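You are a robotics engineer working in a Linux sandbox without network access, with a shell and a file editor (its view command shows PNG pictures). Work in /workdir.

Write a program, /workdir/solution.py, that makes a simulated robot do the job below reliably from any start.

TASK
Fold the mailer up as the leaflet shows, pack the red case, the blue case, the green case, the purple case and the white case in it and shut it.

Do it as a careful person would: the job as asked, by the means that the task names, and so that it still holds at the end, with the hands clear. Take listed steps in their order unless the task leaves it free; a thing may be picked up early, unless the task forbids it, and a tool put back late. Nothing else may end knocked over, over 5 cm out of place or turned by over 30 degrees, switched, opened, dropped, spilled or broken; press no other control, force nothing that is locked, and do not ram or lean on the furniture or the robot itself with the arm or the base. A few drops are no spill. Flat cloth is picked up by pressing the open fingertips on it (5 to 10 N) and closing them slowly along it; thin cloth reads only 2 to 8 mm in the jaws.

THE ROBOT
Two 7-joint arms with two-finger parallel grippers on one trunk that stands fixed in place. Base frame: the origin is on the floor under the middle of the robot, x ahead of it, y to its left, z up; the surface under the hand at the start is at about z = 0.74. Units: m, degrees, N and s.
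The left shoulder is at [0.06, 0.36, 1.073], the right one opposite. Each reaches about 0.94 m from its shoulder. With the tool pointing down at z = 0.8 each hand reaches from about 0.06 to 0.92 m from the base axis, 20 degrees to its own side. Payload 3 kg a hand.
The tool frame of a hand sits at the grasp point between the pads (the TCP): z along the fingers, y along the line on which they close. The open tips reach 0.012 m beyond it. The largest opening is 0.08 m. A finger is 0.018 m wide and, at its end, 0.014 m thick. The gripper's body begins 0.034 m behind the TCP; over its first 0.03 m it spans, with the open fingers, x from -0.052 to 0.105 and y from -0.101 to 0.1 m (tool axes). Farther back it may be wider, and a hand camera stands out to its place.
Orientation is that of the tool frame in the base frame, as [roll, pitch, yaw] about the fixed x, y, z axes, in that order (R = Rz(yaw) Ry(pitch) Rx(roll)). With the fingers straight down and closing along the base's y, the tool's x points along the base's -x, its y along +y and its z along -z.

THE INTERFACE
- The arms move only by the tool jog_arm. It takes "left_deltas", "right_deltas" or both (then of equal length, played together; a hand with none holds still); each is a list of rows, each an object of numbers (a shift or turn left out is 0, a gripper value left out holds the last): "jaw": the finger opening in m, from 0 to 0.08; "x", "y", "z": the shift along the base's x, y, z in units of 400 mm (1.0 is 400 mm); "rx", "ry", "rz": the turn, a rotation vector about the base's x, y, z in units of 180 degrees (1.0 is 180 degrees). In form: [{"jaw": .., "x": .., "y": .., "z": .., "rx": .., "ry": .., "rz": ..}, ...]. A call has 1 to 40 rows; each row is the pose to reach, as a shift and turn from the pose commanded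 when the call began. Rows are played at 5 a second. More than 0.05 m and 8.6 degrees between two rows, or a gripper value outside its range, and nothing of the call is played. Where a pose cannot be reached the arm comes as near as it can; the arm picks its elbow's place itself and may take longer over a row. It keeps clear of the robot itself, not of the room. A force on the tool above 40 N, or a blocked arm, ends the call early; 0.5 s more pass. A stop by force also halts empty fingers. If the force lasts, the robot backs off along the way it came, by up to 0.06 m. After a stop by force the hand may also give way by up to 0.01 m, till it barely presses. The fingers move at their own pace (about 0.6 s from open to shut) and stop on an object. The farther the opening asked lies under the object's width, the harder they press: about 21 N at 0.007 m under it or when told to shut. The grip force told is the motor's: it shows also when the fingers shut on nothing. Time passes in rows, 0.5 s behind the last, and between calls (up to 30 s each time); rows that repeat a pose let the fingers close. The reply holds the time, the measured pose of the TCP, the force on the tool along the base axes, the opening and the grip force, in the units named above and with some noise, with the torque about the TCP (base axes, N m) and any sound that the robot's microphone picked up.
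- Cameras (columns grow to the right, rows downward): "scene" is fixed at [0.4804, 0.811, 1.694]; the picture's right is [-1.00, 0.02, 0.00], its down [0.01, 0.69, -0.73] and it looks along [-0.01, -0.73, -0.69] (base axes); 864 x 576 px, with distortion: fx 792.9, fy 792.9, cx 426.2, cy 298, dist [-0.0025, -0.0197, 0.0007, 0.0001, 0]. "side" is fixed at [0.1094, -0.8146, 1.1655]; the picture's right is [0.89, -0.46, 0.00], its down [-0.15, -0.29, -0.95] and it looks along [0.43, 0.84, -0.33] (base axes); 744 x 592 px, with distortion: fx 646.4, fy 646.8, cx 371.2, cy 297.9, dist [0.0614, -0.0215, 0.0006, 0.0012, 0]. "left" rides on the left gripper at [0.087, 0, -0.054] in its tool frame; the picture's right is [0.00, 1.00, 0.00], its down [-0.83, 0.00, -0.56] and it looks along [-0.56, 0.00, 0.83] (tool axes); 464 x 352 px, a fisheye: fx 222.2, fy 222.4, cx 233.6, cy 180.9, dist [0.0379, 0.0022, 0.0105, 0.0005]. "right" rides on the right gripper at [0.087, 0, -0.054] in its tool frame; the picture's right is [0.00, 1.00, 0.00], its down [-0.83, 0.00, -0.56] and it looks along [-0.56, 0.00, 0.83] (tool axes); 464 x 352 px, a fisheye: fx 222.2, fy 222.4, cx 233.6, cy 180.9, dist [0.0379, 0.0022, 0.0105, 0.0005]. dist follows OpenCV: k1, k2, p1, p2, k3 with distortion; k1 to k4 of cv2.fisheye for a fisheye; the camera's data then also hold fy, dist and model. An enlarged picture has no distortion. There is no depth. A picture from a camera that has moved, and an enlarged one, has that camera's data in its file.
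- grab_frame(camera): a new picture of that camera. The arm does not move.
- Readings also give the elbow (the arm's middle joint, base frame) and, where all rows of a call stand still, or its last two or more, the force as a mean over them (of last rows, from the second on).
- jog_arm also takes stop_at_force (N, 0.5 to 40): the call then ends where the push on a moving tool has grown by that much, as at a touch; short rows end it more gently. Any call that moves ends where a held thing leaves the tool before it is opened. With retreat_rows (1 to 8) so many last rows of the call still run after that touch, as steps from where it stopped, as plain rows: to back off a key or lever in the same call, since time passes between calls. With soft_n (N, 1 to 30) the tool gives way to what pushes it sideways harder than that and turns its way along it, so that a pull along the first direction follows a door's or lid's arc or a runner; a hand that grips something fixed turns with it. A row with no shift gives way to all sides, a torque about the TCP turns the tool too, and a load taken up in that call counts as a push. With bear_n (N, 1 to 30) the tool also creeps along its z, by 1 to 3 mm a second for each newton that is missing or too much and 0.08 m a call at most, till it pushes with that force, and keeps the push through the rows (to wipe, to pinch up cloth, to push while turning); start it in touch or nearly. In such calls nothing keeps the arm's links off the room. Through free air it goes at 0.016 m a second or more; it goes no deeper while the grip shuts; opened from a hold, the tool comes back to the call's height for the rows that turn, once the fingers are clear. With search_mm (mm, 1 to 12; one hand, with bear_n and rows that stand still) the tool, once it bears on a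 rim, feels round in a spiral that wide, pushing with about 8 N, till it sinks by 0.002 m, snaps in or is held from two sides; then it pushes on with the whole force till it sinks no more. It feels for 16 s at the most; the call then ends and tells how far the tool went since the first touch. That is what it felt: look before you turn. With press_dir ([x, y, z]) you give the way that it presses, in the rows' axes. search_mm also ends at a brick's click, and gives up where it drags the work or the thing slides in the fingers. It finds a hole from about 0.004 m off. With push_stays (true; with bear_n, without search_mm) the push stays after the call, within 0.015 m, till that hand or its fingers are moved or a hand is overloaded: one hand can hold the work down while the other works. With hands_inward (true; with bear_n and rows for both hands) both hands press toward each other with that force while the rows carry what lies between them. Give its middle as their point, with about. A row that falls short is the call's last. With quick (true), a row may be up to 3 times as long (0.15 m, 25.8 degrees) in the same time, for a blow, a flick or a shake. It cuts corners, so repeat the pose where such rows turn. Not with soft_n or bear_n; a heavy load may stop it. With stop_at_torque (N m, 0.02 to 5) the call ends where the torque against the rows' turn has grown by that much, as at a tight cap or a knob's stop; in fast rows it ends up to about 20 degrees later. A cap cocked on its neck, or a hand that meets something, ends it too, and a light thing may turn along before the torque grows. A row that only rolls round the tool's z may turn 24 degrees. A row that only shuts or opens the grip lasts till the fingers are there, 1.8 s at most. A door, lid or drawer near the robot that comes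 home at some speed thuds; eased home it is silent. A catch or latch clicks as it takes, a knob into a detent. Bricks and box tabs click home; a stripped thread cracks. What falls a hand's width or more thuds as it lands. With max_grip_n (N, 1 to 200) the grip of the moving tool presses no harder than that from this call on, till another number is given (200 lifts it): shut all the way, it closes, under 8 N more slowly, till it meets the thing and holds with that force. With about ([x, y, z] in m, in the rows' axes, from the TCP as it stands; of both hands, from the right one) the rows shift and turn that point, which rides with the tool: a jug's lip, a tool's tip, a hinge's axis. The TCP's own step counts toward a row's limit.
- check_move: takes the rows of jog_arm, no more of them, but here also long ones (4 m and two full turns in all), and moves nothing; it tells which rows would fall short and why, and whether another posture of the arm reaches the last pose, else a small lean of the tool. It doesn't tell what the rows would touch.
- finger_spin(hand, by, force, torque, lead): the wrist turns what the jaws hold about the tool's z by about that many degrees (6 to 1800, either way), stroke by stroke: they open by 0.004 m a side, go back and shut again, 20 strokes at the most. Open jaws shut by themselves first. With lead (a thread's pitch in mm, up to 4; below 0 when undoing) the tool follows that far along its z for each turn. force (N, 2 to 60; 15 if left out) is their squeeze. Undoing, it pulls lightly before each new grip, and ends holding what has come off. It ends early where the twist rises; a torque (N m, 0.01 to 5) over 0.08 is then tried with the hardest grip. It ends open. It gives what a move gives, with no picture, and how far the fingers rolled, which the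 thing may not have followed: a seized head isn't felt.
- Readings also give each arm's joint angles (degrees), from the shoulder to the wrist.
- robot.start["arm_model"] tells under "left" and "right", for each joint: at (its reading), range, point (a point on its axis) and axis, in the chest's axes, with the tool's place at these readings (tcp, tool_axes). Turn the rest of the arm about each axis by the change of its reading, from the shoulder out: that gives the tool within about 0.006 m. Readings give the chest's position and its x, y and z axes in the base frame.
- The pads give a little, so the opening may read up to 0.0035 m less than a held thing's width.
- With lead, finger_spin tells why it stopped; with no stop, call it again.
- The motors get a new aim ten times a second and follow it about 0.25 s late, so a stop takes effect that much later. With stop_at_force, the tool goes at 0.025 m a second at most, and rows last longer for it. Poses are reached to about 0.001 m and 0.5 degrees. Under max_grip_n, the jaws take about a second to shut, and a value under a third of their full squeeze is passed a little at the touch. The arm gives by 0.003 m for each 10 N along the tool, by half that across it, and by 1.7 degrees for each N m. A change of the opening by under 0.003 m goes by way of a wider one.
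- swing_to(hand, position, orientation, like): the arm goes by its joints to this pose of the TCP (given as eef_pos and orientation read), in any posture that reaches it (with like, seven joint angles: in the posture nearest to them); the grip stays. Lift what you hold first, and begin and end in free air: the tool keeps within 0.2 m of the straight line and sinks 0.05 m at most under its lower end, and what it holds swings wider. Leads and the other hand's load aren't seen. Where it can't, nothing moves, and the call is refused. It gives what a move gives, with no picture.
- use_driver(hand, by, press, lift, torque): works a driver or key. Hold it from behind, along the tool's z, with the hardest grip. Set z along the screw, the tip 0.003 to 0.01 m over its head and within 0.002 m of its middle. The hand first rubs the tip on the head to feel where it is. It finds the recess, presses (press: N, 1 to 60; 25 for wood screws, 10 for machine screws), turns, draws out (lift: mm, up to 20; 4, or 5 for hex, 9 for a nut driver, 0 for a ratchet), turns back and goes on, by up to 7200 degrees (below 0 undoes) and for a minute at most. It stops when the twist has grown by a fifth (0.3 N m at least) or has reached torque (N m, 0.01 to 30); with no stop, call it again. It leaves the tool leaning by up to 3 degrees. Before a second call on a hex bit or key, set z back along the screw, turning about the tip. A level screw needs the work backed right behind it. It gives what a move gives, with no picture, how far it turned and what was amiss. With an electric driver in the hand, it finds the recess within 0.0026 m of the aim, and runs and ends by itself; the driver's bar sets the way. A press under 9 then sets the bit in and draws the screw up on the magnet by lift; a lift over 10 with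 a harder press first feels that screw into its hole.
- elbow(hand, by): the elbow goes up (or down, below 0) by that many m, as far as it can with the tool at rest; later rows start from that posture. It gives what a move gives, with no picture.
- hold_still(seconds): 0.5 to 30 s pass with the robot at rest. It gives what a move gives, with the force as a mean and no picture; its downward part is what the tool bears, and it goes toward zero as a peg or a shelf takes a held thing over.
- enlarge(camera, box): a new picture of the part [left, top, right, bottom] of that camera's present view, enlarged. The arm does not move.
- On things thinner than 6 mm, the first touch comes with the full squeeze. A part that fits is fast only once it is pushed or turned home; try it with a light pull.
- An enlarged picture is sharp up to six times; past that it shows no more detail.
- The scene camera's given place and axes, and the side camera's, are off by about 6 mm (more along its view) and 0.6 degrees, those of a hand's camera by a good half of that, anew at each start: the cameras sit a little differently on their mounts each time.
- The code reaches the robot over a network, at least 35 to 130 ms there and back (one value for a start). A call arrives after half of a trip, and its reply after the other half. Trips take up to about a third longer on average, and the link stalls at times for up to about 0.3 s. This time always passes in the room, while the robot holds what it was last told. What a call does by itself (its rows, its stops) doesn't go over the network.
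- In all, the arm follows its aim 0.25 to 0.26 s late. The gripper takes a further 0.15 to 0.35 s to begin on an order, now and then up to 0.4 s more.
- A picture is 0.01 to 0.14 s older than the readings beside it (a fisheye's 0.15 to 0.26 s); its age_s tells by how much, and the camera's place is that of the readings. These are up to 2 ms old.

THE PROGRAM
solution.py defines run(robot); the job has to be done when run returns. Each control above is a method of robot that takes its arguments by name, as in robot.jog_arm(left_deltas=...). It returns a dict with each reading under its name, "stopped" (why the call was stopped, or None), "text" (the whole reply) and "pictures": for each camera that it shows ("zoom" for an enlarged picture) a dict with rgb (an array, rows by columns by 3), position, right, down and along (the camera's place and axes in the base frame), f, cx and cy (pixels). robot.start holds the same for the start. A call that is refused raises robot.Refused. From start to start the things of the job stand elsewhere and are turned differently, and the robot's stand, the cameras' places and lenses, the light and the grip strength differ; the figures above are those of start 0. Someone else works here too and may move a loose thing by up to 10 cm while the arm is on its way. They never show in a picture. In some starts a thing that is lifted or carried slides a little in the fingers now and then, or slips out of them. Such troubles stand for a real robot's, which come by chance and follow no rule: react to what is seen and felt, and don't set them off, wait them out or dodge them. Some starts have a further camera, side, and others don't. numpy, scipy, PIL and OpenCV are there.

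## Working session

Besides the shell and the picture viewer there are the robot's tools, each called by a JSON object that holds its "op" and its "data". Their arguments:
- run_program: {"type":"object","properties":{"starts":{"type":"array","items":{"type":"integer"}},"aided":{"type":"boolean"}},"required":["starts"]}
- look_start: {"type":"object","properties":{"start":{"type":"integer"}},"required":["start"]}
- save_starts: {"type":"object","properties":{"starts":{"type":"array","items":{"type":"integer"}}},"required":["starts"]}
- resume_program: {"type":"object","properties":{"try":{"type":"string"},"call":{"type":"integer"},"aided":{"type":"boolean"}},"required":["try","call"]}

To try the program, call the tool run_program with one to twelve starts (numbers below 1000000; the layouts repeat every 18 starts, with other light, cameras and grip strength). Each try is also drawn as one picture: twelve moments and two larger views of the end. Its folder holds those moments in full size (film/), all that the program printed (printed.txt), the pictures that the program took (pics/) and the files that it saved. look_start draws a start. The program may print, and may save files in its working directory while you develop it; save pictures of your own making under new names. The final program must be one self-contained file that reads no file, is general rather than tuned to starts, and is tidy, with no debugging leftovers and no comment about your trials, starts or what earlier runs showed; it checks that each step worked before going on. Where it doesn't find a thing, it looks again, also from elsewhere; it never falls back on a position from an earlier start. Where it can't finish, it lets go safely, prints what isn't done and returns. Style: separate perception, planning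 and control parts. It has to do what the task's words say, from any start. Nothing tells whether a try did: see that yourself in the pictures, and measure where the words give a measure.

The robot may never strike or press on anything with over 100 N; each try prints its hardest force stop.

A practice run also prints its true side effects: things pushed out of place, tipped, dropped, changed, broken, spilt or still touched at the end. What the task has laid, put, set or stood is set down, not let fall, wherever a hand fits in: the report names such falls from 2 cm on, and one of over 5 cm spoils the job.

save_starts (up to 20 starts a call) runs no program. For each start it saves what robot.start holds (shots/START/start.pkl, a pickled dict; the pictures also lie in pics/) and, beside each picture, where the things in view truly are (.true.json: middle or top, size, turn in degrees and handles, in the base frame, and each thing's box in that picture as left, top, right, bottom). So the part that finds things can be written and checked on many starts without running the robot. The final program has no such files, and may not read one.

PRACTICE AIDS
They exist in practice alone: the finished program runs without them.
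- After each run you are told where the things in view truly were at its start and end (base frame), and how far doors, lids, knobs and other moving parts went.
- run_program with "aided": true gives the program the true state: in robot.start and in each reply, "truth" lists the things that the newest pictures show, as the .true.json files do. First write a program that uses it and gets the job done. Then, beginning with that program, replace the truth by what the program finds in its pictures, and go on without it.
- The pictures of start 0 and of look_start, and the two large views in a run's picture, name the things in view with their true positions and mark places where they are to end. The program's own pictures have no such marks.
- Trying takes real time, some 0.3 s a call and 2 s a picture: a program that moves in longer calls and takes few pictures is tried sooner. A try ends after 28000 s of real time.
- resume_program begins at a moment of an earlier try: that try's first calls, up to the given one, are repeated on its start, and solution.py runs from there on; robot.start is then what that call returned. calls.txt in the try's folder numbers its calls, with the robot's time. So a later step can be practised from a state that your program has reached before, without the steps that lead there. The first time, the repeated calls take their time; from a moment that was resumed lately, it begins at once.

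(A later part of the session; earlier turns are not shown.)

```bash
cd /workdir && cat src/c_plan*
```

```text
# ======================================================================================================================
# Planning
# ======================================================================================================================

TIP = 12.2                      # from the TCP to the fingertips
FINGER_WIDTH, FINGER_DEPTH = 18.4, 14.7
SHOULDER = {'left': vec(60, 360), 'right': vec(60, -360)}
AZIMUTH = {'left': 115.0, 'right': 245.0}       # middle of the directions in which a hand can point its camera side
AZIMUTH_RANGE = 130.0
REACH = 792.0                   # from the shoulder, fingers down
ELBOW_UP, ELBOW_OUT = 10.0, 70.0                # angles of the upper arm's joint; an elbow that is out keeps the wrists apart
TRAVEL_HEIGHT = 170.0
GRIP_HEIGHT = 22.0              # of the TCP over a case's bottom
CARRY_HEIGHT = GRIP_HEIGHT + 46
LEAD_X = 62.0                   # where along the mailer the leading hand works on the front wall and the lid
SLOTS = np.array([(46, 27), (46, -17), (-46, 27), (-46, -17), (0, 5)], float)


@dataclass
class Pose:
    """Place and axes of a tool, and the opening to go with them (None keeps it)."""
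    at: np.ndarray
    axes: np.ndarray
    jaw: float = None

    def shifted(self, x=0.0, y=0.0, z=0.0):
        return replace(self, at=self.at + (x, y, z))

    def at_height(self, z):
        return replace(self, at=vec(*self.at[:2], z))

    def opened(self, jaw):
        return replace(self, jaw=jaw)


class Frame:
    """A frame on the table. A mirrored one lets either hand play the part that is written for the mailer's +x side."""

    def __init__(self, pose=(0, 0, 0), side=1):
        self.origin = vec(pose[0], pose[1], 0)
        self.turn, self.flip = rot('z', pose[2]) @ np.diag([side, 1, 1]), np.diag([1, side, 1])

    def to_table(self, pose):
        return Pose(self.origin + self.turn @ pose.at, self.turn @ pose.axes @ self.flip, pose.jaw)

    def from_table(self, pose):
        return Pose(self.turn.T @ (pose.at - self.origin), self.turn.T @ pose.axes @ self.flip, pose.jaw)


def tool(azimuth, lean=0.0, roll=0.0):
    """Fingers down with the camera toward `azimuth`; the hand leans toward its camera and rolls about that direction."""
    return rot('z', azimuth) @ np.diag([1.0, -1, -1]) @ rot('y', -lean) @ rot('x', roll)


def fingertip(point, axes, offset, jaw):
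    """The pose that puts a spot at the end of the fingers (`offset` along the tool's x and y) on a point."""
    return Pose(vec(*point) - axes @ (*offset, TIP), axes, jaw)


def blade(point, jaw=0.0):
    """Pushing with the narrow face of the shut fingers that looks away from the camera."""
    return fingertip(point, tool(0, -1, 0.6), (-FINGER_WIDTH / 2, 0), jaw)


def far_pad(point, roll, jaw):
    """Working with the pad of the finger on the lid's side; the hand stands beside the mailer."""
    return fingertip(point, tool(0, 0, roll), (0, -jaw / 2), jaw)


def near_pad(point, roll, jaw):
    return fingertip(point, tool(0, 0, roll), (0, jaw / 2), jaw)


def interpolate(hand, start, end, shares):
    """Poses between two others; the hand turns the way round that its wrist allows."""
    azimuths = [AZIMUTH[hand] + wrap(bearing(pose.axes[:, 0]) - AZIMUTH[hand]) for pose in (start, end)]
    first, last = (rot('z', -azimuth) @ pose.axes for azimuth, pose in zip(azimuths, (start, end)))
    tilt = Rotation.from_matrix(first.T @ last).as_rotvec()
    return [Pose(start.at + (end.at - start.at) * share,
                 rot('z', np.interp(share, (0, 1), azimuths)) @ first @ Rotation.from_rotvec(tilt * share).as_matrix(), end.jaw)
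            for share in shares]


def angle_between(first, second):
    return np.degrees(Rotation.from_matrix(first.axes.T @ second.axes).magnitude())


def rows_along(starts, paths, step, turn):
    """Cuts the hands' paths into equally many rows of at most `step` mm and `turn` degrees."""
    rows, last = {hand: [] for hand in paths}, dict(starts)
    for k in range(max(map(len, paths.values()))):
        goals = {hand: path[min(k, len(path) - 1)] for hand, path in paths.items()}
        count = 1
        for hand, goal in goals.items():
            quarters = interpolate(hand, last[hand], goal, np.linspace(0, 1, 5))
            angle = 4 * max(map(angle_between, quarters, quarters[1:]))
            count = max(count, int(np.ceil(max(np.linalg.norm(goal.at - last[hand].at) / step, angle / turn) - 1e-6)))
        for hand, goal in goals.items():
            rows[hand] += interpolate(hand, last[hand], goal, np.arange(1, count + 1) / count)
        last = goals
    return rows


def steps(start, end, step):
    """Evenly spaced values after `start` up to `end`."""
    return np.linspace(start, end, int(np.ceil(abs(end - start) / step)) + 1)[1:]


# ---- Paths of the fingers on the card, in the mailer frame ----

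def folding_tip(angle, length):
    """Distance from the hinge and height of a fingertip that holds a panel at an angle, 9 mm inside its free edge."""
    if angle <= 90:
        out, height = (0, CARD / 2) + length * heading(angle) + CARD / 2 * heading(angle - 90)
        return vec(out, max(height - 9, 1.2))
    return (0, CARD / 2) + (length - 9) * heading(angle) + CARD / 2 * heading(angle - 90)


def ear_push(angle, end):
    """A corner of the shut fingers low against the front (end -1) or back (end 1) ear of a standing side; it rolls, not slides."""
    along, normal = heading(-90 - angle), heading(-angle)
    corner = vec(FINGER_WIDTH / 2 if angle > 90 else -FINGER_WIDTH / 2, FINGER_DEPTH)
    distance = np.interp(angle, (0, 25), (28, 39)) - FINGER_WIDTH * (angle > 90)
    x, y = (96.5, -53.5) + distance * along + CARD / 2 * normal - corner
    return fingertip((x, -end * y, 12), tool(0, 2), (0, 0), 0)


def front_point(wall, top, inner, distance):
    """(y, z) on the outer face of the inner wall, `distance` from its hinge, with the front's three folds at these angles."""
    point, direction = vec(-56.5, CARD / 2), 180
    for fold, length in (wall, 36.8), (top, 7.2), (inner, distance):
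        direction -= fold
        point = point + length * heading(direction)
    return point + CARD / 2 * heading(direction + 90)


def front_push(wall, top, inner, force=0.0):
    """The back of the far finger against the front, near its free edge, pressing along the front wall with that force."""
    upright = wall + top + inner > 90
    point = front_point(wall, top, inner, 26) + (2, 0) if upright else front_point(wall, top, inner, 37) + (1, -11)
    return fingertip((LEAD_X, *point + force * heading(-wall) / (1.3, 2.5)), tool(0, 0, np.interp(wall, (0, 60), (15, 10))), (0, -27), 28)


def front_wall_push(wall, jaw=80.0):
    """The near pad against the front wall; the far finger stays high over an inner wall that is already bent."""
    y, z = (-56.5, CARD / 2) + 36.8 * heading(180 - wall) + CARD / 2 * heading(270 - wall)
    return near_pad((LEAD_X, y + 2, z - 6), 40, jaw)


def astride_front(z, roll):
    """One finger outside the front wall and the other on the inner wall."""
    return near_pad((LEAD_X, np.interp(z, (20, 32), (-57, -59.5)), z), roll, np.interp(z, (14, 28), (30, 34)))


FLAP_HINGE, FLAP_LENGTH, FLAP_STAND = 197.3, 28.2, 40.0


def flap_pinch(point, squeeze=None, sink=0.0, give=0.0):
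    """The near finger stands on the lid while the far pad is at a point (out from the flap's hinge, up)."""
    out, up = point
    raised = 13 if up > CARD else 0
    span = vec(out + FLAP_STAND + raised, up - CARD)
    jaw = np.linalg.norm(span) - raised
    pose = far_pad((40, FLAP_HINGE + out, up - sink), bearing(span), jaw)
    return Pose(pose.at, rot('x', give) @ pose.axes, None if squeeze is None else jaw - squeeze)


def flap_tip(angle):
    """Where the far pad's end has to be to hold the flap at an angle."""
    edge = point = (0, CARD / 2) + FLAP_LENGTH * heading(angle) + CARD / 2 * heading(angle - 90)
    for _ in range(4):
        roll = bearing(point + (FLAP_STAND + 13, -CARD))
        point = edge - 9 * heading(max(angle, roll + 90))
        point[1] = max(point[1], 0.5)
    return point


def lid_point(wall, lid, short=0.0):
    """(y, z) on the lid's outer face, `short` of its nose, with the back wall and the lid folded by these angles."""
    return (56.5, CARD / 2) + 37.5 * heading(wall) + (103.3 - short) * heading(wall + lid) + CARD / 2 * heading(wall + lid - 90)


def nose_lift(wall):
    """The far pad behind the lid's nose, raising the back wall from the flat."""
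    slope = wall + min(13, wall)
    y, z = lid_point(wall, slope - wall) - 2.5 * np.clip((80 - wall) / 50, 0, 1) * heading(slope)
    return far_pad((LEAD_X, y, z - 11), np.interp(wall, (3, 15), (-10, 0)), 80)


LID_LEAN, LID_SHORT = 35.0, 41.0        # how the hand that shuts the lid leans back, and how far from the nose it presses
TUCK_GAPE = 25.0                        # how far open the lid stands while the flap is bent under


def from_behind(point, lean, corner=-1):
    """The front (-1) or back (1) edge of the shut fingertips on a point (y, z) in the middle of the mailer."""
    return fingertip((0, *point), tool(90, lean), (corner * FINGER_WIDTH / 2, 0), 0)


def from_front(point, lean):
    """The inner edges of the open fingertips on a point (y, z), to both sides of the middle of the mailer."""
    return fingertip((0, *point), tool(-90, lean), (-FINGER_WIDTH / 2, 0), 80)


def front_stop(y):
    """Fingers against the front wall, with the gripper's body clear of the flap's arc."""
    return from_front((-57.9 + y, 32), 45)


def lid_swing(wall, lid):
    """The fingers push the lid's nose while the lid leans back, and move down the lid as it comes upright."""
    slope = wall + lid
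    lean = np.interp(slope, (45, 90), (0, LID_LEAN))
    nose = lid_point(wall, lid) - np.interp(slope, (40, 70), (2.5, 0)) * heading(slope)
    return from_behind(nose - np.interp(slope, (70, 95), (11, LID_SHORT)) * heading(max(slope, 90 - lean)), lean)


def lid_press(gape):
    """The fingertips roll on the lid, which stands `gape` degrees open, from their front edge to their back edge."""
    rolled = gape < LID_LEAN
    return from_behind(lid_point(90, 90 - gape, LID_SHORT + FINGER_WIDTH * rolled), LID_LEAN, 1 if rolled else -1)


def flap_push(gape, flap, distance):
    """The fingers hold the flap folded by `flap`, at that distance from its hinge."""
    way = 180 - gape + flap
    hinge = lid_point(90, 90 - gape) + CARD / 2 * (heading(way - 90) - heading(90 - gape))
    return from_front(hinge + distance * heading(way), 25)


# ---- Room on the table ----

SIDES_ROOM, EARS_ROOM = rectangle(-165, 165, -32, 32), rectangle(-142, 142, -114, 114)
STATION_ROOM = mirrored([(118, -140), (118, 95), (160, 112), (160, 198), (90, 262)])
PIVOT = vec(0, 43)              # middle of the flat blank
FINGER_PRINT = np.array([(x, s * y) for x in (-11, 0, 11) for y in (26, 37, 48) for s in (1, -1)])
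HAND_PRINT = np.array([(x, y) for x in (-36, 0, 36) for y in (-101, -50, 50, 101)] + [(x, y) for x in (-52, 70, 105) for y in (-50, 0, 50)])


def clearance(grid, mask):
    """Distance of each cell from the marked ones."""
    return ndimage.distance_transform_edt(~mask) * grid.cell if mask.any() else np.full(grid.shape, 1000.0)


def stretch(hand, points):
    return np.linalg.norm(points - SHOULDER[hand], axis=-1)


def hand_at(pose, side):
    """The hand that is on this side of a mailer."""
    return 'left' if side * heading(pose[2])[1] > 0 else 'right'


def other_hand(hand):
    return 'left' if hand == 'right' else 'right'


def lead_side(pose):
    """The side of the mailer whose hand reaches the flap more easily."""
    return min((1, -1), key=lambda side: stretch(hand_at(pose, side), placed((40 * side, 210), pose)))


def choose_station(table, mailer):
    """A pose at the near edge, with the mailer's front hanging over it and room for the hands on both sides."""
    room = clearance(table.grid, ~table.free & (table.depth(table.grid.points) > 15))
    outline = np.concatenate([np.linspace(a, b, 6) for a, b in zip(STATION_ROOM[1:-2], STATION_ROOM[2:-1])])

    def cost(pose):
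        cramped = np.clip(95 - table.grid.value(room, placed(outline, pose)), 0, None).mean()
        needs = [(side, (65 * side, 155)) for side in (1, -1)] + [(lead_side(pose), (25 * lead_side(pose), 215))]
        farthest = max(stretch(hand_at(pose, side), placed(point, pose)) for side, point in needs)
        return (cramped + max(0, farthest - REACH + 15) + 0.03 * np.linalg.norm(pose[:2] - mailer.pose[:2])
                - 0.1 * table.depth(pose[:2]))

    places = itertools.product((85, 74), np.arange(-250, 251, 5))
    return min((vec(*placed(place, table.edge), table.edge[2] - 90) for place in places), key=cost)


@dataclass
class Slide:
    """How a hand that pinches a side wall moves the mailer."""
    hand: str
    grip: Pose              # in the mailer frame
    poses: list             # of the mailer

    def swept(self, mailer):
        return [faces[0] for pose in self.poses for faces in mailer.moved(pose).faces().values()]


def plan_slide(start, goal):
    """The mailer turns about its middle while that goes straight; the hand is the one whose wrist allows the turn."""
    options = []
    ends = np.array([placed(PIVOT, start), placed(PIVOT, goal)])
    for turn in wrap(goal[2] - start[2]) + vec(0, 360, -360):
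        for hand, side, azimuth in itertools.product(SHOULDER, (1, -1), (90, -90)):
            first = wrap(start[2] + azimuth - AZIMUTH[hand])
            twist = max(abs(first), abs(first + turn))
            farthest = max(stretch(hand, placed((96.5 * side, 0), pose)) for pose in (start, goal))
            cost = abs(turn) + 0.2 * farthest + 0.3 * abs(wrap(goal[2] + azimuth - 180)) + 20 * max(0, twist - AZIMUTH_RANGE)
            options.append((cost, turn, hand, side, azimuth))
    _, turn, hand, side, azimuth = min(options)
    poses = []
    for share in steps(0, 1, 1 / max(abs(turn) / 5, np.linalg.norm(ends[1] - ends[0]) / 12, 1)):
        yaw = start[2] + turn * share
        poses.append(vec(*placed(-PIVOT, (*(ends[0] + (ends[1] - ends[0]) * share), yaw)), yaw))
    return Slide(hand, Pose(vec(98 * side, 0, 28), tool(azimuth)), poses)


class Obstacles:
    """What a hand that grips a case has to keep clear of."""

    def __init__(self, table, mailer, cases):
        self.grid = grid = table.grid
        faces = [face for pair in mailer.faces().values() for face in pair]
        self.low = clearance(grid, grid.mask([face for face in faces if face[:, 2].max() > 9] + [case.outline() for case in cases]))
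        self.tall = clearance(grid, grid.mask([face for face in faces if face[:, 2].max() > 50]))
        self.unknown = ndimage.gaussian_filter((~table.free & (table.depth(grid.points) > 15)).astype(float), 3)

    def crowding(self, place, azimuth):
        fingers, hand = (placed(points, (*place, azimuth)) for points in (FINGER_PRINT, HAND_PRINT))
        value = self.grid.value
        return (60 * np.clip(5 - value(self.low, fingers), 0, None).mean() + 150 * value(self.unknown, fingers).mean()
                + 60 * np.clip(10 - value(self.tall, hand), 0, None).mean() + 60 * value(self.unknown, hand).mean())


@dataclass
class Grasp:
    hand: str
    azimuth: float
    lean: float

    def pose(self, place, height, jaw=None):
        return Pose(vec(*place[:2], height), tool(self.azimuth, self.lean), jaw)


def choose_grasp(case, obstacles, hands=tuple(SHOULDER)):
    """The least crowded way to grip a case, and its cost. Beyond its reach a hand leans back toward its shoulder."""
    options = []
    place = case.pose[:2]
    for hand, azimuth in itertools.product(hands, case.pose[2] + vec(0, 90, 180, 270)):
        distance = stretch(hand, place)
        gain = 3 * max(heading(azimuth) @ (SHOULDER[hand] - place) / distance, 0.01)
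        lean = max(0, distance - REACH) / gain
        twist = abs(wrap(azimuth - AZIMUTH[hand]))
        cost = (obstacles.crowding(place, azimuth) + 0.1 * distance + 0.08 * abs(wrap(azimuth - 180))
                + 3 * lean + 50 * max(0, lean - 15) + 20 * max(0, twist - AZIMUTH_RANGE))
        options.append((cost, Grasp(hand, azimuth, min(lean, 15))))
    return min(options, key=lambda option: option[0])[::-1]


def choose_parking(table, case, hand, obstacles, reserved):
    """A place near a case that the work will not need, and the grasp in which to set it down; None if there is none."""
    grid = table.grid
    good = (clearance(grid, ~table.free) > 28) & (reserved > 34) & (obstacles.low > 45) & (stretch(hand, grid.points) < REACH - 25)
    spots = grid.points[::3, ::3][good[::3, ::3]]
    spots = spots[np.argsort(np.linalg.norm(spots - case.pose[:2], axis=1))[:300]]

    def cost(option):
        spot, azimuth = option
        return (obstacles.crowding(spot, azimuth) + 0.1 * np.linalg.norm(spot - case.pose[:2])
                + 0.4 * (max(0, 70 - grid.value(obstacles.low, spot[None])[0]) + max(0, 50 - grid.value(reserved, spot[None])[0])))

    azimuths = table.edge[2] + vec(180, 90 if hand == 'left' else 270)
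    return min(itertools.product(spots, azimuths), key=cost, default=None)


def lies_packed(mailer, case):
    return (min(abs(mailer.local(case.pose) - slot).max() for slot in SLOTS) < 7
            and abs(wrap(case.pose[2] - mailer.pose[2], 90)) < 12)


def choose_slot(taken, near):
    """The nearest free slot, corners first, edged away from the places that are taken. All are in the mailer frame."""
    def gap(place):
        return min([44, *(abs(place - other).max() for other in taken)])

    slot = min((slot for slot in SLOTS if gap(slot) > 25), key=lambda slot: (not slot[0], np.linalg.norm(slot - near)))
    return slot + max(itertools.product(range(-4, 5), repeat=2), key=lambda shift: gap(slot + shift) - 0.3 * np.hypot(*shift))


def way_round_lid(mailer, place):
    """Points on the way from a place to the open mailer that keep a low hand clear of the raised lid."""
    x, y = mailer.local(place)
    lane = np.copysign(165, x)
    points = [(lane, y)] * int(abs(x) < 165 and y > 60) + [(lane, 20)] * int(y > 30 and not mailer.holds(place))
    return [placed(point, mailer.pose) for point in points]
```

```bash
cd /workdir && cat src/d_ctrl.py
```

```text
# ======================================================================================================================
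# Control
# ======================================================================================================================

class Hitch(Exception):
    """A move did not go as planned."""


@dataclass
class Pin:
    """A hand that holds the mailer down."""
    hand: str
    force: float
    frame: Frame            # of the mailer
    offset: np.ndarray      # from the hand to that frame
    renewals: int = 1


class Arms:
    """The robot's arms and hand cameras, in the table frame."""

    def __init__(self, robot):
        self.robot, self.readings = robot, robot.start
        self.aims = {hand: self.measured(hand) for hand in SHOULDER}
        self.mounts = {hand: np.zeros(6) for hand in SHOULDER}
        self.jaws = {hand: self.opening(hand) for hand in SHOULDER}     # as last ordered
        self.greys = {}
        self.clicks = 0
        self.pin = None

    def measured(self, hand):
        axes = Rotation.from_euler('xyz', self.readings[f'{hand}_orientation'], degrees=True).as_matrix()
        return Pose(np.array(self.readings[f'{hand}_eef_pos']) * 1000 - TABLE_Z * UP, axes)

    def force(self, hand):
        return np.array(self.readings.get(f'{hand}_mean force', self.readings[f'{hand}_wrist_force']))

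    def opening(self, hand):
        return self.readings[f'{hand}_opening'] * 1000

    def wait(self, seconds):
        self.readings = self.robot.hold_still(seconds=seconds)

    def view(self, hand):
        picture = self.robot.grab_frame(camera=hand)['pictures'][hand]
        view = View(hand, picture, self.opening(hand), self.mounts[hand], self.greys.get(hand))
        self.greys[hand] = view.grey
        return view

    def swing_elbow(self, hand, swivel, rise=0.0):
        """In free air, swings an elbow outward to this angle of the upper arm's joint, with the wrist the usual way round."""
        turn, pitch, before, elbow, forearm, wrist, flange = self.readings[f'{hand}_joint angles']
        twist = 0.6 * (ELBOW_UP - swivel)
        like = [turn + before - swivel, max(pitch, 0.4 * swivel), swivel, elbow, twist, abs(wrist), flange + 0.7 * (forearm - twist)]
        position = list(self.readings[f'{hand}_eef_pos'] + UP * rise / 1000)
        with suppress(self.robot.Refused):
            self.readings = self.robot.swing_to(hand=hand, position=position, orientation=self.readings[f'{hand}_orientation'], like=like)
        self.aims[hand] = self.measured(hand)

    def twisted(self, hand):
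        joints = self.readings[f'{hand}_joint angles']
        return abs(joints[2] - ELBOW_UP) > 35 or abs(joints[4]) > 90

    def raise_elbows(self):
        for hand in SHOULDER:
            if self.twisted(hand) and self.aims[hand].at[2] > TRAVEL_HEIGHT - 30:
                self.swing_elbow(hand, ELBOW_UP)

    def hold_down(self, pin):
        self.pin = pin
        self.move({pin.hand: [self.aims[pin.hand]] * 9}, bear_n=pin.force, push_stays=True, press_dir=[0, 0, -1])

    def _follow_pin(self, moved):
        """The mailer goes with the hand that holds it down, which yields a little."""
        if self.pin and self.pin.hand in moved:
            self.pin = None
        elif self.pin:
            self.pin.frame.origin[:2] = self.measured(self.pin.hand).at[:2] + self.pin.offset

    def _renew_pin(self, stopped):
        """Holds the mailer down again if a jolt made that hand let go."""
        pin = self.pin
        if not (pin and pin.renewals and f'({pin.hand} hand)' in stopped):
            return False
        self.aims[pin.hand] = self.measured(pin.hand)
        self.hold_down(replace(pin, renewals=pin.renewals - 1))
        return True

    def _deltas(self, hand, poses):
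        """Rows for jog_arm. Small changes of the opening are left out, since the jaws would open wide for them."""
        aim, jaw, rows = self.aims[hand], self.jaws[hand], []
        for pose in poses:
            turn = Rotation.from_matrix(pose.axes @ aim.axes.T).as_rotvec() / np.pi
            rows.append(dict(zip(('x', 'y', 'z', 'rx', 'ry', 'rz'), map(float, (*(pose.at - aim.at) / 400, *turn)))))
            if pose.jaw is not None and abs(pose.jaw - jaw) > 3.2:
                jaw = float(np.clip(pose.jaw, 0, 80))
                rows[-1]['jaw'] = jaw / 1000
        return rows

    def _note_jaw(self, hand, played, stopped):
        """Keeps track of the ordered opening; a stop halts empty fingers where they are."""
        self.jaws[hand] = [self.jaws[hand], *(row['jaw'] * 1000 for row in played if 'jaw' in row)][-1]
        if stopped and self.readings[f'{hand}_grasp_force'] < 12:
            self.jaws[hand] = self.opening(hand)

    def _note_aim(self, hand, poses, reply, touched_in, options):
        """Keeps track of the commanded pose, from which the next rows count."""
        measured = self.measured(hand)
        if touched_in:
            before, after = [self.aims[hand], *poses][touched_in - 1:touched_in + 1]
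            way = (after.at - before.at) / (np.linalg.norm(after.at - before.at) + 1e-9)
            self.aims[hand] = Pose(after.at + way * (way @ (measured.at - after.at)), after.axes)
        elif reply['stopped'] or 'out of reach' in reply['text']:
            self.aims[hand] = measured
        elif 'bear_n' in options:
            self.aims[hand] = poses[-1].at_height(measured.at[2] - 0.3 * self.force(hand)[2]).opened(None)
        else:
            self.aims[hand] = poses[-1].opened(None)

    def settle(self, hand, gain):
        """In free air, moves the noted aim part of the way to the measured pose, or all the way if that is far off."""
        aim, measured = self.aims[hand], self.measured(hand)
        self.aims[hand], = interpolate(hand, aim, measured, [1 if np.linalg.norm(aim.at - measured.at) > 5 else gain])

    def move(self, paths, step=40.0, turn=8.0, carrying=False, exact=True, **options):
        """Takes the hands along their paths. Tells whether a touch that was asked for ended the move."""
        rows = rows_along(self.aims, paths, step, turn)
        while all(rows.values()):
            deltas = {f'{hand}_deltas': self._deltas(hand, poses[:40]) for hand, poses in rows.items()}
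            try:
                self.readings = reply = self.robot.jog_arm(**deltas, **options)
            except self.robot.Refused as refusal:
                raise Hitch(f'a move was refused: {refusal}') from refusal
            text = reply['text']
            self.clicks += ''.join(re.findall(r'heard:.*', text)).count('click')
            stop = re.search(r'stopped in row (\d+)', text)
            played = int(stop[1]) if stop else 40
            touched = 'as much as was asked' in text
            for hand, poses in rows.items():
                self._note_jaw(hand, deltas[f'{hand}_deltas'][:played], reply['stopped'])
                self._note_aim(hand, poses[:40], reply, touched and min(played, len(poses)), options)
            self._follow_pin(() if 'bear_n' in options else paths)
            if touched:
                return True
            if reply['stopped'] and (carrying or 'held thing left' not in text) and not self._renew_pin(reply['stopped']):
                raise Hitch(reply['stopped'])
            shortfalls = re.findall(r'short by ([\d.]+) m and ([\d.]+)', text)
            if exact and any(float(m) > 0.005 or float(degrees) > 3 for m, degrees in shortfalls):
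                raise Hitch('a pose was out of reach')
            rows = {hand: poses[played:] for hand, poses in rows.items()}
        return False

    def way_for(self, hand, poses):
        """Where the other hand has to go, if it is idle, to let this one pass through the poses."""
        other = other_hand(hand)
        idle, side = self.aims[other], np.sign(SHOULDER[other][1])
        points = np.concatenate([np.linspace(a.at, b.at, 6) for a, b in zip([self.aims[hand], *poses], poses)])
        gap = 245 + 60 * max(abs(pose.axes[1, 1]) for pose in (*poses, idle))
        ahead = points[:, 0] - idle.at[0]
        needed = (side * points[:, 1] + np.sqrt(np.clip(gap ** 2 - 0.3 * ahead ** 2, 0, None))).max()
        if idle.at[2] < 75 or side * idle.at[1] > needed - 10:
            return {}
        return {other: Pose(vec(min(idle.at[0], 720), side * needed, 200), tool(90 * side))}

    def arrived(self, hand, goal):
        return np.linalg.norm(self.measured(hand).at - goal.at) < 12 and angle_between(self.measured(hand), goal) < 5

    def travel(self, goals):
        """Takes the empty hands to poses in free air. An arm that falls short in an awkward posture is straightened out."""
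        if len(goals) == 1:
            (hand, goal), = goals.items()
            goals = {**self.way_for(hand, [goal]), **goals}
        self._cross(goals)
        if stuck := [hand for hand, goal in goals.items()
                     if not self.arrived(hand, goal) and self.twisted(hand) and self.aims[hand].at[2] > 70]:
            for hand in stuck:
                self.swing_elbow(hand, ELBOW_UP, max(0, TRAVEL_HEIGHT - self.aims[hand].at[2]))
            self._cross(goals)
        if any(goal.jaw is not None and abs(self.opening(hand) - goal.jaw) > 5 for hand, goal in goals.items()):
            self.wait(1)
        for hand, goal in goals.items():
            if not self.arrived(hand, goal):
                raise Hitch('a pose was out of reach')
            self.settle(hand, 0.25)

    def _cross(self, goals):
        """Up, across and down; one hand after the other where they might meet."""
        starts = {hand: self.aims[hand] for hand in goals}
        rises = {hand: max(0, TRAVEL_HEIGHT - start.at[2]) for hand, start in starts.items()}
        turns = [list(goals)]
        if len(goals) == 2:
            left, right = (np.linspace(starts[hand].at[:2], goals[hand].at[:2], 10) for hand in ('left', 'right'))
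            gaps = np.linalg.norm(left - right, axis=1)
            if gaps[0] < 250:
                rises = dict.fromkeys(goals, max(rises.values()))
            if gaps.min() < min(240, gaps[0] - 20, gaps[-1] - 20):
                left_first = np.linalg.norm(left[-1] - right[0]) > np.linalg.norm(right[-1] - left[0])
                turns = [[hand] for hand in sorted(goals, reverse=not left_first)]
        for hands in turns:
            self.move({hand: [starts[hand].shifted(z=rises[hand]), goals[hand].at_height(max(goals[hand].at[2], TRAVEL_HEIGHT)),
                              goals[hand], goals[hand]] for hand in hands}, exact=False, max_grip_n=200)


class Hand:
    """One hand, working in a frame."""

    def __init__(self, arms, name, frame=Frame()):
        self.arms, self.name, self.frame = arms, name, frame

    @property
    def aim(self):
        return self.frame.from_table(self.arms.aims[self.name])

    @property
    def measured(self):
        return self.frame.from_table(self.arms.measured(self.name))

    @property
    def force(self):
        return self.frame.turn.T @ self.arms.force(self.name)

    @property
    def opening(self):
        return self.arms.opening(self.name)

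    def path(self, poses):
        return {self.name: [self.frame.to_table(pose) for pose in poses]}

    def go(self, *poses, **options):
        return self.arms.move(self.path(poses), **options)

    def travel(self, pose):
        self.arms.travel({self.name: self.frame.to_table(pose)})

    def grip(self, jaw, **options):
        self.go(*[self.aim.opened(jaw)] * 3, **options)

    def offset(self, pose):
        """The aim that gets the hand to a pose against a springy load, going by how far the arm gave way so far."""
        return pose.shifted(*np.clip(self.aim.at - self.measured.at, -5, 5))

    def steer(self, *poses):
        self.go(*map(self.offset, poses))

    def descend(self, pose):
        """Comes down to a pose, feeling for anything in the way."""
        if self.go(pose, step=5, stop_at_force=5):
            raise Hitch('something was in the way of the fingers')
        if np.linalg.norm(self.force) < 2:
            self.arms.settle(self.name, 0.4)

    def lower(self, pose):
        self.travel(pose.at_height(max(pose.at[2] + 20, 58)))
        self.descend(pose)

    def feel_for(self, pose):
        """From just above, finds a surface that should stop the hand at this pose."""
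        if not self.go(pose.shifted(z=-5), step=0.8, stop_at_force=2):
            raise Hitch('the fingers found nothing to stand on')

    def touch(self, pose):
        self.lower(pose.shifted(z=4.5))
        self.feel_for(pose)

    def hold_down(self, force):
        """Presses on the mailer till the hand is moved again."""
        self.arms.hold_down(Pin(self.name, force, self.frame, self.frame.origin[:2] - self.arms.measured(self.name).at[:2]))

    def pin(self, pose, force):
        self.travel(pose.at_height(TRAVEL_HEIGHT))
        self.arms.swing_elbow(self.name, ELBOW_OUT)
        self.touch(pose)
        self.hold_down(force)

    def pin_card(self, y, force, jaw=56):
        """The hand leans outward, away from the working one."""
        self.pin(fingertip((-72, y, CARD), tool(180, 8), (FINGER_WIDTH / 2, 0), jaw), force)


def pry_up(hand, hinge, y, length):
    """Presses on the free edge of a flat panel and lifts it by friction. Returns how far off its place the edge was."""
    hand.touch(blade((hinge + length + 5, y, 0.2)))
    pressing, advance = hand.aim.shifted(z=0.3), 8
    for _ in range(6):
        pressing = pressing.shifted(x=-advance)
        hand.go(*[pressing] * 3, step=1.2)
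        if hand.force[0] > 11:
            break
        advance = min((13 - hand.force[0]) / 2.5, 4)
    else:
        raise Hitch('the finger did not meet the edge of the card')
    preload = hand.measured.at[0] - pressing.at[0]
    offset = hand.measured.at[0] - FINGER_WIDTH / 2 - hinge - length
    arc = [(length - preload * (1 - angle / 125)) * heading(angle) for angle in (*range(1, 10), *np.arange(10, 51, 2.5))]
    hand.go(*[pressing.shifted(x=out + preload - length, z=up) for out, up in arc])
    hand.go(blade((hinge + length + 5 + offset, y, arc[-1][1] - 4)), step=8)
    return offset


def fold_panel(hand, hinge, y, length, angle, top, dwell):
    """Folds a panel that now stands at `angle` inward to `top` and holds it there, since the card springs back."""
    def holding(fold, gap):
        out, up = folding_tip(fold, length)
        return blade((hinge + out + gap, y, up))

    if angle < 14:
        hinge += pry_up(hand, hinge, y, length)
        hand.go(holding(15, 4.5).shifted(z=5), holding(15, 4.5).shifted(z=0.5), step=5)
    else:
        hand.lower(holding(15, 8).shifted(z=2))
    hand.go(*[holding(fold, -1.5) for fold in (*range(20, 101, 5), 100, 100)])
    if hand.force[0] < 1.2:
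        hand.go(holding(60, 10))
        raise Hitch('the finger slipped over the edge of the card')
    hand.go(*[holding(fold, -1.5) for fold in steps(100, top, 5)])
    hand.arms.wait(dwell)
    hand.go(*[holding(fold, 2) for fold in steps(top, 70, 10)], holding(70, 8).shifted(z=25))


def fold_ear(hand, end):
    beside = ear_push(0, end).shifted(x=17)
    hand.lower(beside.shifted(y=-55 * end))
    hand.go(beside, step=12)
    hand.go(*[ear_push(angle, end) for angle in np.linspace(0, 158, 22)])
    hand.arms.wait(4)
    hand.go(*[ear_push(angle, end) for angle in steps(158, 70, 16)], ear_push(70, end).shifted(z=50))


def right_side(hand):
    """Pushes a side, which gives way when its ears are folded, upright again."""
    hand.lower(blade((116, 0, 26)))
    hand.go(blade((94, 0, 26)), step=2, stop_at_force=3)
    hand.go(blade((108, 0, 26)), blade((108, 0, 50)))


def slide_mailer(arms, mailer, slide):
    hand = Hand(arms, slide.hand, Frame(mailer.pose))
    hand.lower(slide.grip.opened(26))
    hand.grip(0, max_grip_n=15)
    try:
        if hand.opening < 0.8:
            raise Hitch('the fingers missed the side wall')
        arms.move({slide.hand: [Frame(pose).to_table(slide.grip) for pose in slide.poses]}, carrying=True)
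    finally:
        hand.grip(26)


def raise_front(hand, wall, top, inner):
    """Stands the overhanging front up from these folds and brings it over the ears, with a finger on either side of the wall."""
    if top + inner > 70:
        hand.lower(front_wall_push(wall).shifted(y=-12))
        hand.go(*[front_wall_push(fold) for fold in steps(wall, 86, 2)])
        hand.go(*[front_wall_push(86, jaw) for jaw in (72, 64, 56, 48, 41, 34, 34, 34)])
        hand.go(*[astride_front(34, roll) for roll in (35, 30, 25, 20, 15)])
        return
    start = front_push(wall, top, inner)
    hand.lower(start.shifted(y=-12))
    if wall < 10:
        if not hand.go(start.shifted(y=6), step=0.8, stop_at_force=2):
            raise Hitch('the finger did not meet the front edge')
        shift, wall = hand.measured.at[1] - start.at[1] - 0.5, 36
        hand.go(*[front_push(fold, top + min(fold, 7), inner + min(fold, 5), np.interp(fold, (0, 6, 36), (4, 7, 0))).shifted(y=shift)
                  for fold in (*np.arange(0, 6, 0.8), *range(6, wall + 1, 2))])
    hand.go(*[front_push(fold, top + 8, inner + 5) for fold in steps(wall, 88, 3)])
    hand.arms.wait(5)
    for folds in np.array_split(steps(top + 8, 86, 3), 4):
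        hand.go(*[front_push(90, fold, inner + 6) for fold in folds])
    hand.go(*[astride_front(37, 17)] * 3, step=3)


def press_inner_wall(hand):
    """Slides down astride the front wall, which turns the inner wall down; eases off where that catches."""
    for _ in range(5):
        for z in 32, 28, 24, 20, 14, 8, 5:
            hand.go(*[astride_front(z, np.interp(z, (28, 33), (0, 8)))] * 3, step=2, max_grip_n=200)
            if hand.force[2] > 14:
                break
        else:
            return
        hand.go(*[astride_front(37, 17)] * 3, step=3)
    raise Hitch('the inner wall would not go down')


def squeeze_front(hand):
    """Brings the inner wall up against the front wall; its tabs scrape over the floor."""
    for jaw in 26, 22, 18, 14:
        hand.go(*[near_pad((LEAD_X, -57.5, 5), 0, jaw)] * 3)
    for pull, lift in (0, 0), (2, 0), (0, 1), (4, 1), (0, 0), (6, 2):
        hand.go(*[Pose(vec(LEAD_X, -52.5 - pull, 17.5 + lift), tool(0), 0)] * 6, step=2)
        if hand.opening < 11:
            break
    if not 7 < hand.opening < 14:
        raise Hitch('the inner wall did not come up against the front wall')


def latch_front(hand, latched):
    """Eases the grip and slides down the squeezed walls till their tabs click into the floor."""
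    wall = Pose(vec(LEAD_X, -52.5, 17.5), tool(0))
    for grip, z in (14, 15), (14, 13), (11, 12), (11, 11), (8, 10), (8, 9), (6, 9), (14, 7):
        hand.go(*[wall.at_height(z)] * 3, step=1, max_grip_n=grip)
        if latched() or hand.force[2] > 26:
            break
    hand.go(wall, step=3)
    hand.grip(24, max_grip_n=200)
    hand.go(*[Pose(vec(LEAD_X, -28, 22), tool(0), 80)] * 3, step=8)


def hold_front_wall(hand, tilt):
    """Takes the mailer by its front wall and tips it forward, which lifts the lid's end off the table."""
    wall = Pose(vec(-55, -53, 27), tool(180))
    hand.lower(wall.opened(30))
    hand.grip(0, max_grip_n=200)
    if not 6 < hand.opening < 13:
        hand.grip(30)
        raise Hitch('the fingers missed the front wall')
    tip_mailer(hand, tilt)


def tip_mailer(hand, tilt):
    foot = vec(-55, -58, 0)
    hand.go(Pose(foot + rot('x', tilt) @ (0, 5, 27), rot('x', tilt) @ tool(180)), turn=1.5)


def crease_flap(hand):
    """Pinches the flap up against a finger that stands on the lid."""
    preload, top = vec(-11.4, 0), 111
    hand.lower(flap_pinch((FLAP_LENGTH + 7, -8), 0, -14))
    hand.go(flap_pinch((FLAP_LENGTH + 7, -8), 0, -10))
    hand.go(*[flap_pinch((FLAP_LENGTH, -8), 12, -10)] * 5, max_grip_n=15)
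    hand.go(*[flap_pinch(preload + (FLAP_LENGTH - k, 9.5 * k - 8), None, 10 * k - 10) for k in steps(0, 1, 0.2)])
    hand.go(*[flap_pinch(preload + (FLAP_LENGTH - 1, 1.5), None, 8, 1.2)] * 2, step=2)
    path, jaw = [], 100
    for angle in range(21, top + 1, 3):
        pose = flap_pinch(preload + flap_tip(angle), np.interp(angle, (20, 45, 80), (6, 4, 1.5)), 8, 1.2)
        if pose.jaw < jaw - 3.2 or angle == top:
            jaw = pose.jaw
        path.append(pose.opened(jaw))
    hand.go(*path)
    hand.arms.wait(2)
    clear = preload + (0.9 * FLAP_LENGTH, 0.6 * FLAP_LENGTH)
    hand.go(*[flap_pinch(preload + flap_tip(90), 0, 8, 1.2)] * 2, *[flap_pinch(clear, 0, 8, 1.2)] * 2)
    hand.go(flap_pinch(clear, None, -2), flap_pinch(clear, None, -60), step=15)


def raise_back_wall(lead, helper):
    """Lifts the lid by its nose till the back wall's fold is set; the helper holds the tipped mailer."""
    lead.lower(far_pad((LEAD_X, 212, 3), -10, 80))
    lead.go(far_pad((LEAD_X, 199, 3), -10, 80), *map(nose_lift, (4, 6, 8, 11, 14)), step=15)
    tip_mailer(helper, 0)
    lead.go(*map(nose_lift, (*steps(14, 66, 4), *steps(66, 20, 6))), far_pad((LEAD_X, 205, 130), 0, 80))


def stop_front(hand, setback):
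    """Pushes the mailer back by the front wall. It is pressed against these fingers from now on, which keeps it square."""
    hand.lower(front_stop(-12))
    hand.go(*[front_stop(2 + setback)] * 3, step=3)
    hand.frame.origin += hand.frame.turn @ (0, hand.measured.at[1] - front_stop(0).at[1], 0)


def swing_lid_over(hand, wall, lid):
    """Stands the back wall up from these folds and brings the lid down till its flap hangs over the front wall."""
    hand.lower(lid_swing(wall - 5, lid).shifted(y=12))
    bent = min(lid + 12, 85 - TUCK_GAPE)
    hand.go(lid_swing(wall - 5, lid), lid_swing(wall, lid), lid_swing(wall + 3, lid + 5),
            *[lid_swing(angle, bent) for angle in steps(wall + 4, 90, 3)])
    hand.go(*map(lid_press, steps(90 - bent, TUCK_GAPE, 3)), lid_press(TUCK_GAPE))


def tuck_flap(back, front):
    """One hand bends the flap under while the other lowers the lid. Tells whether the flap went in behind the front wall.

    The fingers slide up the flap all the time, which wedges the lid under the other hand so that the mailer cannot back away."""
    back.steer(*[lid_press(TUCK_GAPE)] * 3)
    front.go(front.aim.shifted(y=-20), *[flap_push(TUCK_GAPE, 45, 24).shifted(y=-15)] * 2, step=15)
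    front.arms.settle(front.name, 0.5)
    front.go(*[flap_push(TUCK_GAPE, flap, np.interp(flap, (65, 110), (24, 19))) for flap in (*steps(45, 110, 4), 110)])
    for gape, flap, distance in (21, 114, 18), (18, 112, 16), (15, 110, 14), (12, 104, 12), (9, 96, 8):
        goals = {back: lid_press(gape), front: flap_push(gape, flap, distance)}
        back.arms.move({name: path for hand, goal in goals.items() for name, path in hand.path([hand.offset(goal)] * 4).items()})
        if back.force[2] > 18:
            return False
    return True


def press_home(hand):
    """Presses down a lid whose flap is in, and gives its fold time to set."""
    for gape in 6, 2, -2:
        hand.steer(*[lid_press(gape)] * 4)
        if hand.force[2] > 22:
            break
    hand.arms.wait(5)


def shut_lid(back, front, wall, lid, setback):
    """The hand leaves along the lid's arc, so that a lid that springs open does not shove the mailer."""
    stop_front(front, setback)
    swing_lid_over(back, wall, lid)
    try:
        tucked = tuck_flap(back, front)
    finally:
        front.go(front.aim.shifted(y=-10, z=2), from_front((-85, 45), 45), step=15)
    if tucked:
        press_home(back)
    back.go(*map(lid_press, steps(10, 80, 7)), lid_swing(50, 35).shifted(y=15))
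    if not tucked:
        raise Hitch('the flap would not go in')


def press_lid(hand):
    """Presses home a lid that has come up a little."""
    home = Pose(vec(20, -32, 38 + TIP), tool(0), 0)
    hand.lower(home.shifted(z=45))
    hand.go(home, step=2, stop_at_force=8)


def lower_case(hand, pose):
    """Lowers a held case, which should stand at this pose of the hand, till it bears on something."""
    if not hand.go(pose.shifted(z=5), step=5, stop_at_force=3):
        hand.go(pose.shifted(z=-6), step=1, stop_at_force=2)


def release_case(hand):
    hand.grip(44)
    hand.go(hand.aim.shifted(z=20), *[hand.aim.at_height(85)] * 2, step=20)


def move_case(hand, start, way, goal):
    """Takes a case from one pose of the hand to another, low over the table. If that fails, it is put back."""
    def holding():
        return abs(hand.opening - CASE_WIDTH + 1) < 3.5

    if hand.go(start.shifted(z=22), start, step=5, stop_at_force=5):
        raise Hitch('something was in the way of the fingers')
    hand.grip(0, max_grip_n=200)
    if not holding():
        hand.grip(52)
        raise Hitch('the fingers did not close on the case')
    try:
        hand.go(start.at_height(CARRY_HEIGHT), step=15, carrying=True)
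        hand.go(*way, *[goal.at_height(CARRY_HEIGHT)] * 2, step=25, carrying=True)
        if not holding():
            raise Hitch('the case slipped out of the fingers')
        lower_case(hand, goal)
        if hand.aim.at[2] > goal.at[2] + 12:
            raise Hitch('something was in the way of the case')
    except Hitch:
        if holding():
            with suppress(Hitch):
                hand.go(hand.aim.at_height(CARRY_HEIGHT), *way[::-1], start.at_height(CARRY_HEIGHT), step=25)
            lower_case(hand, hand.aim.at_height(start.at[2]))
        raise
    finally:
        release_case(hand)
```

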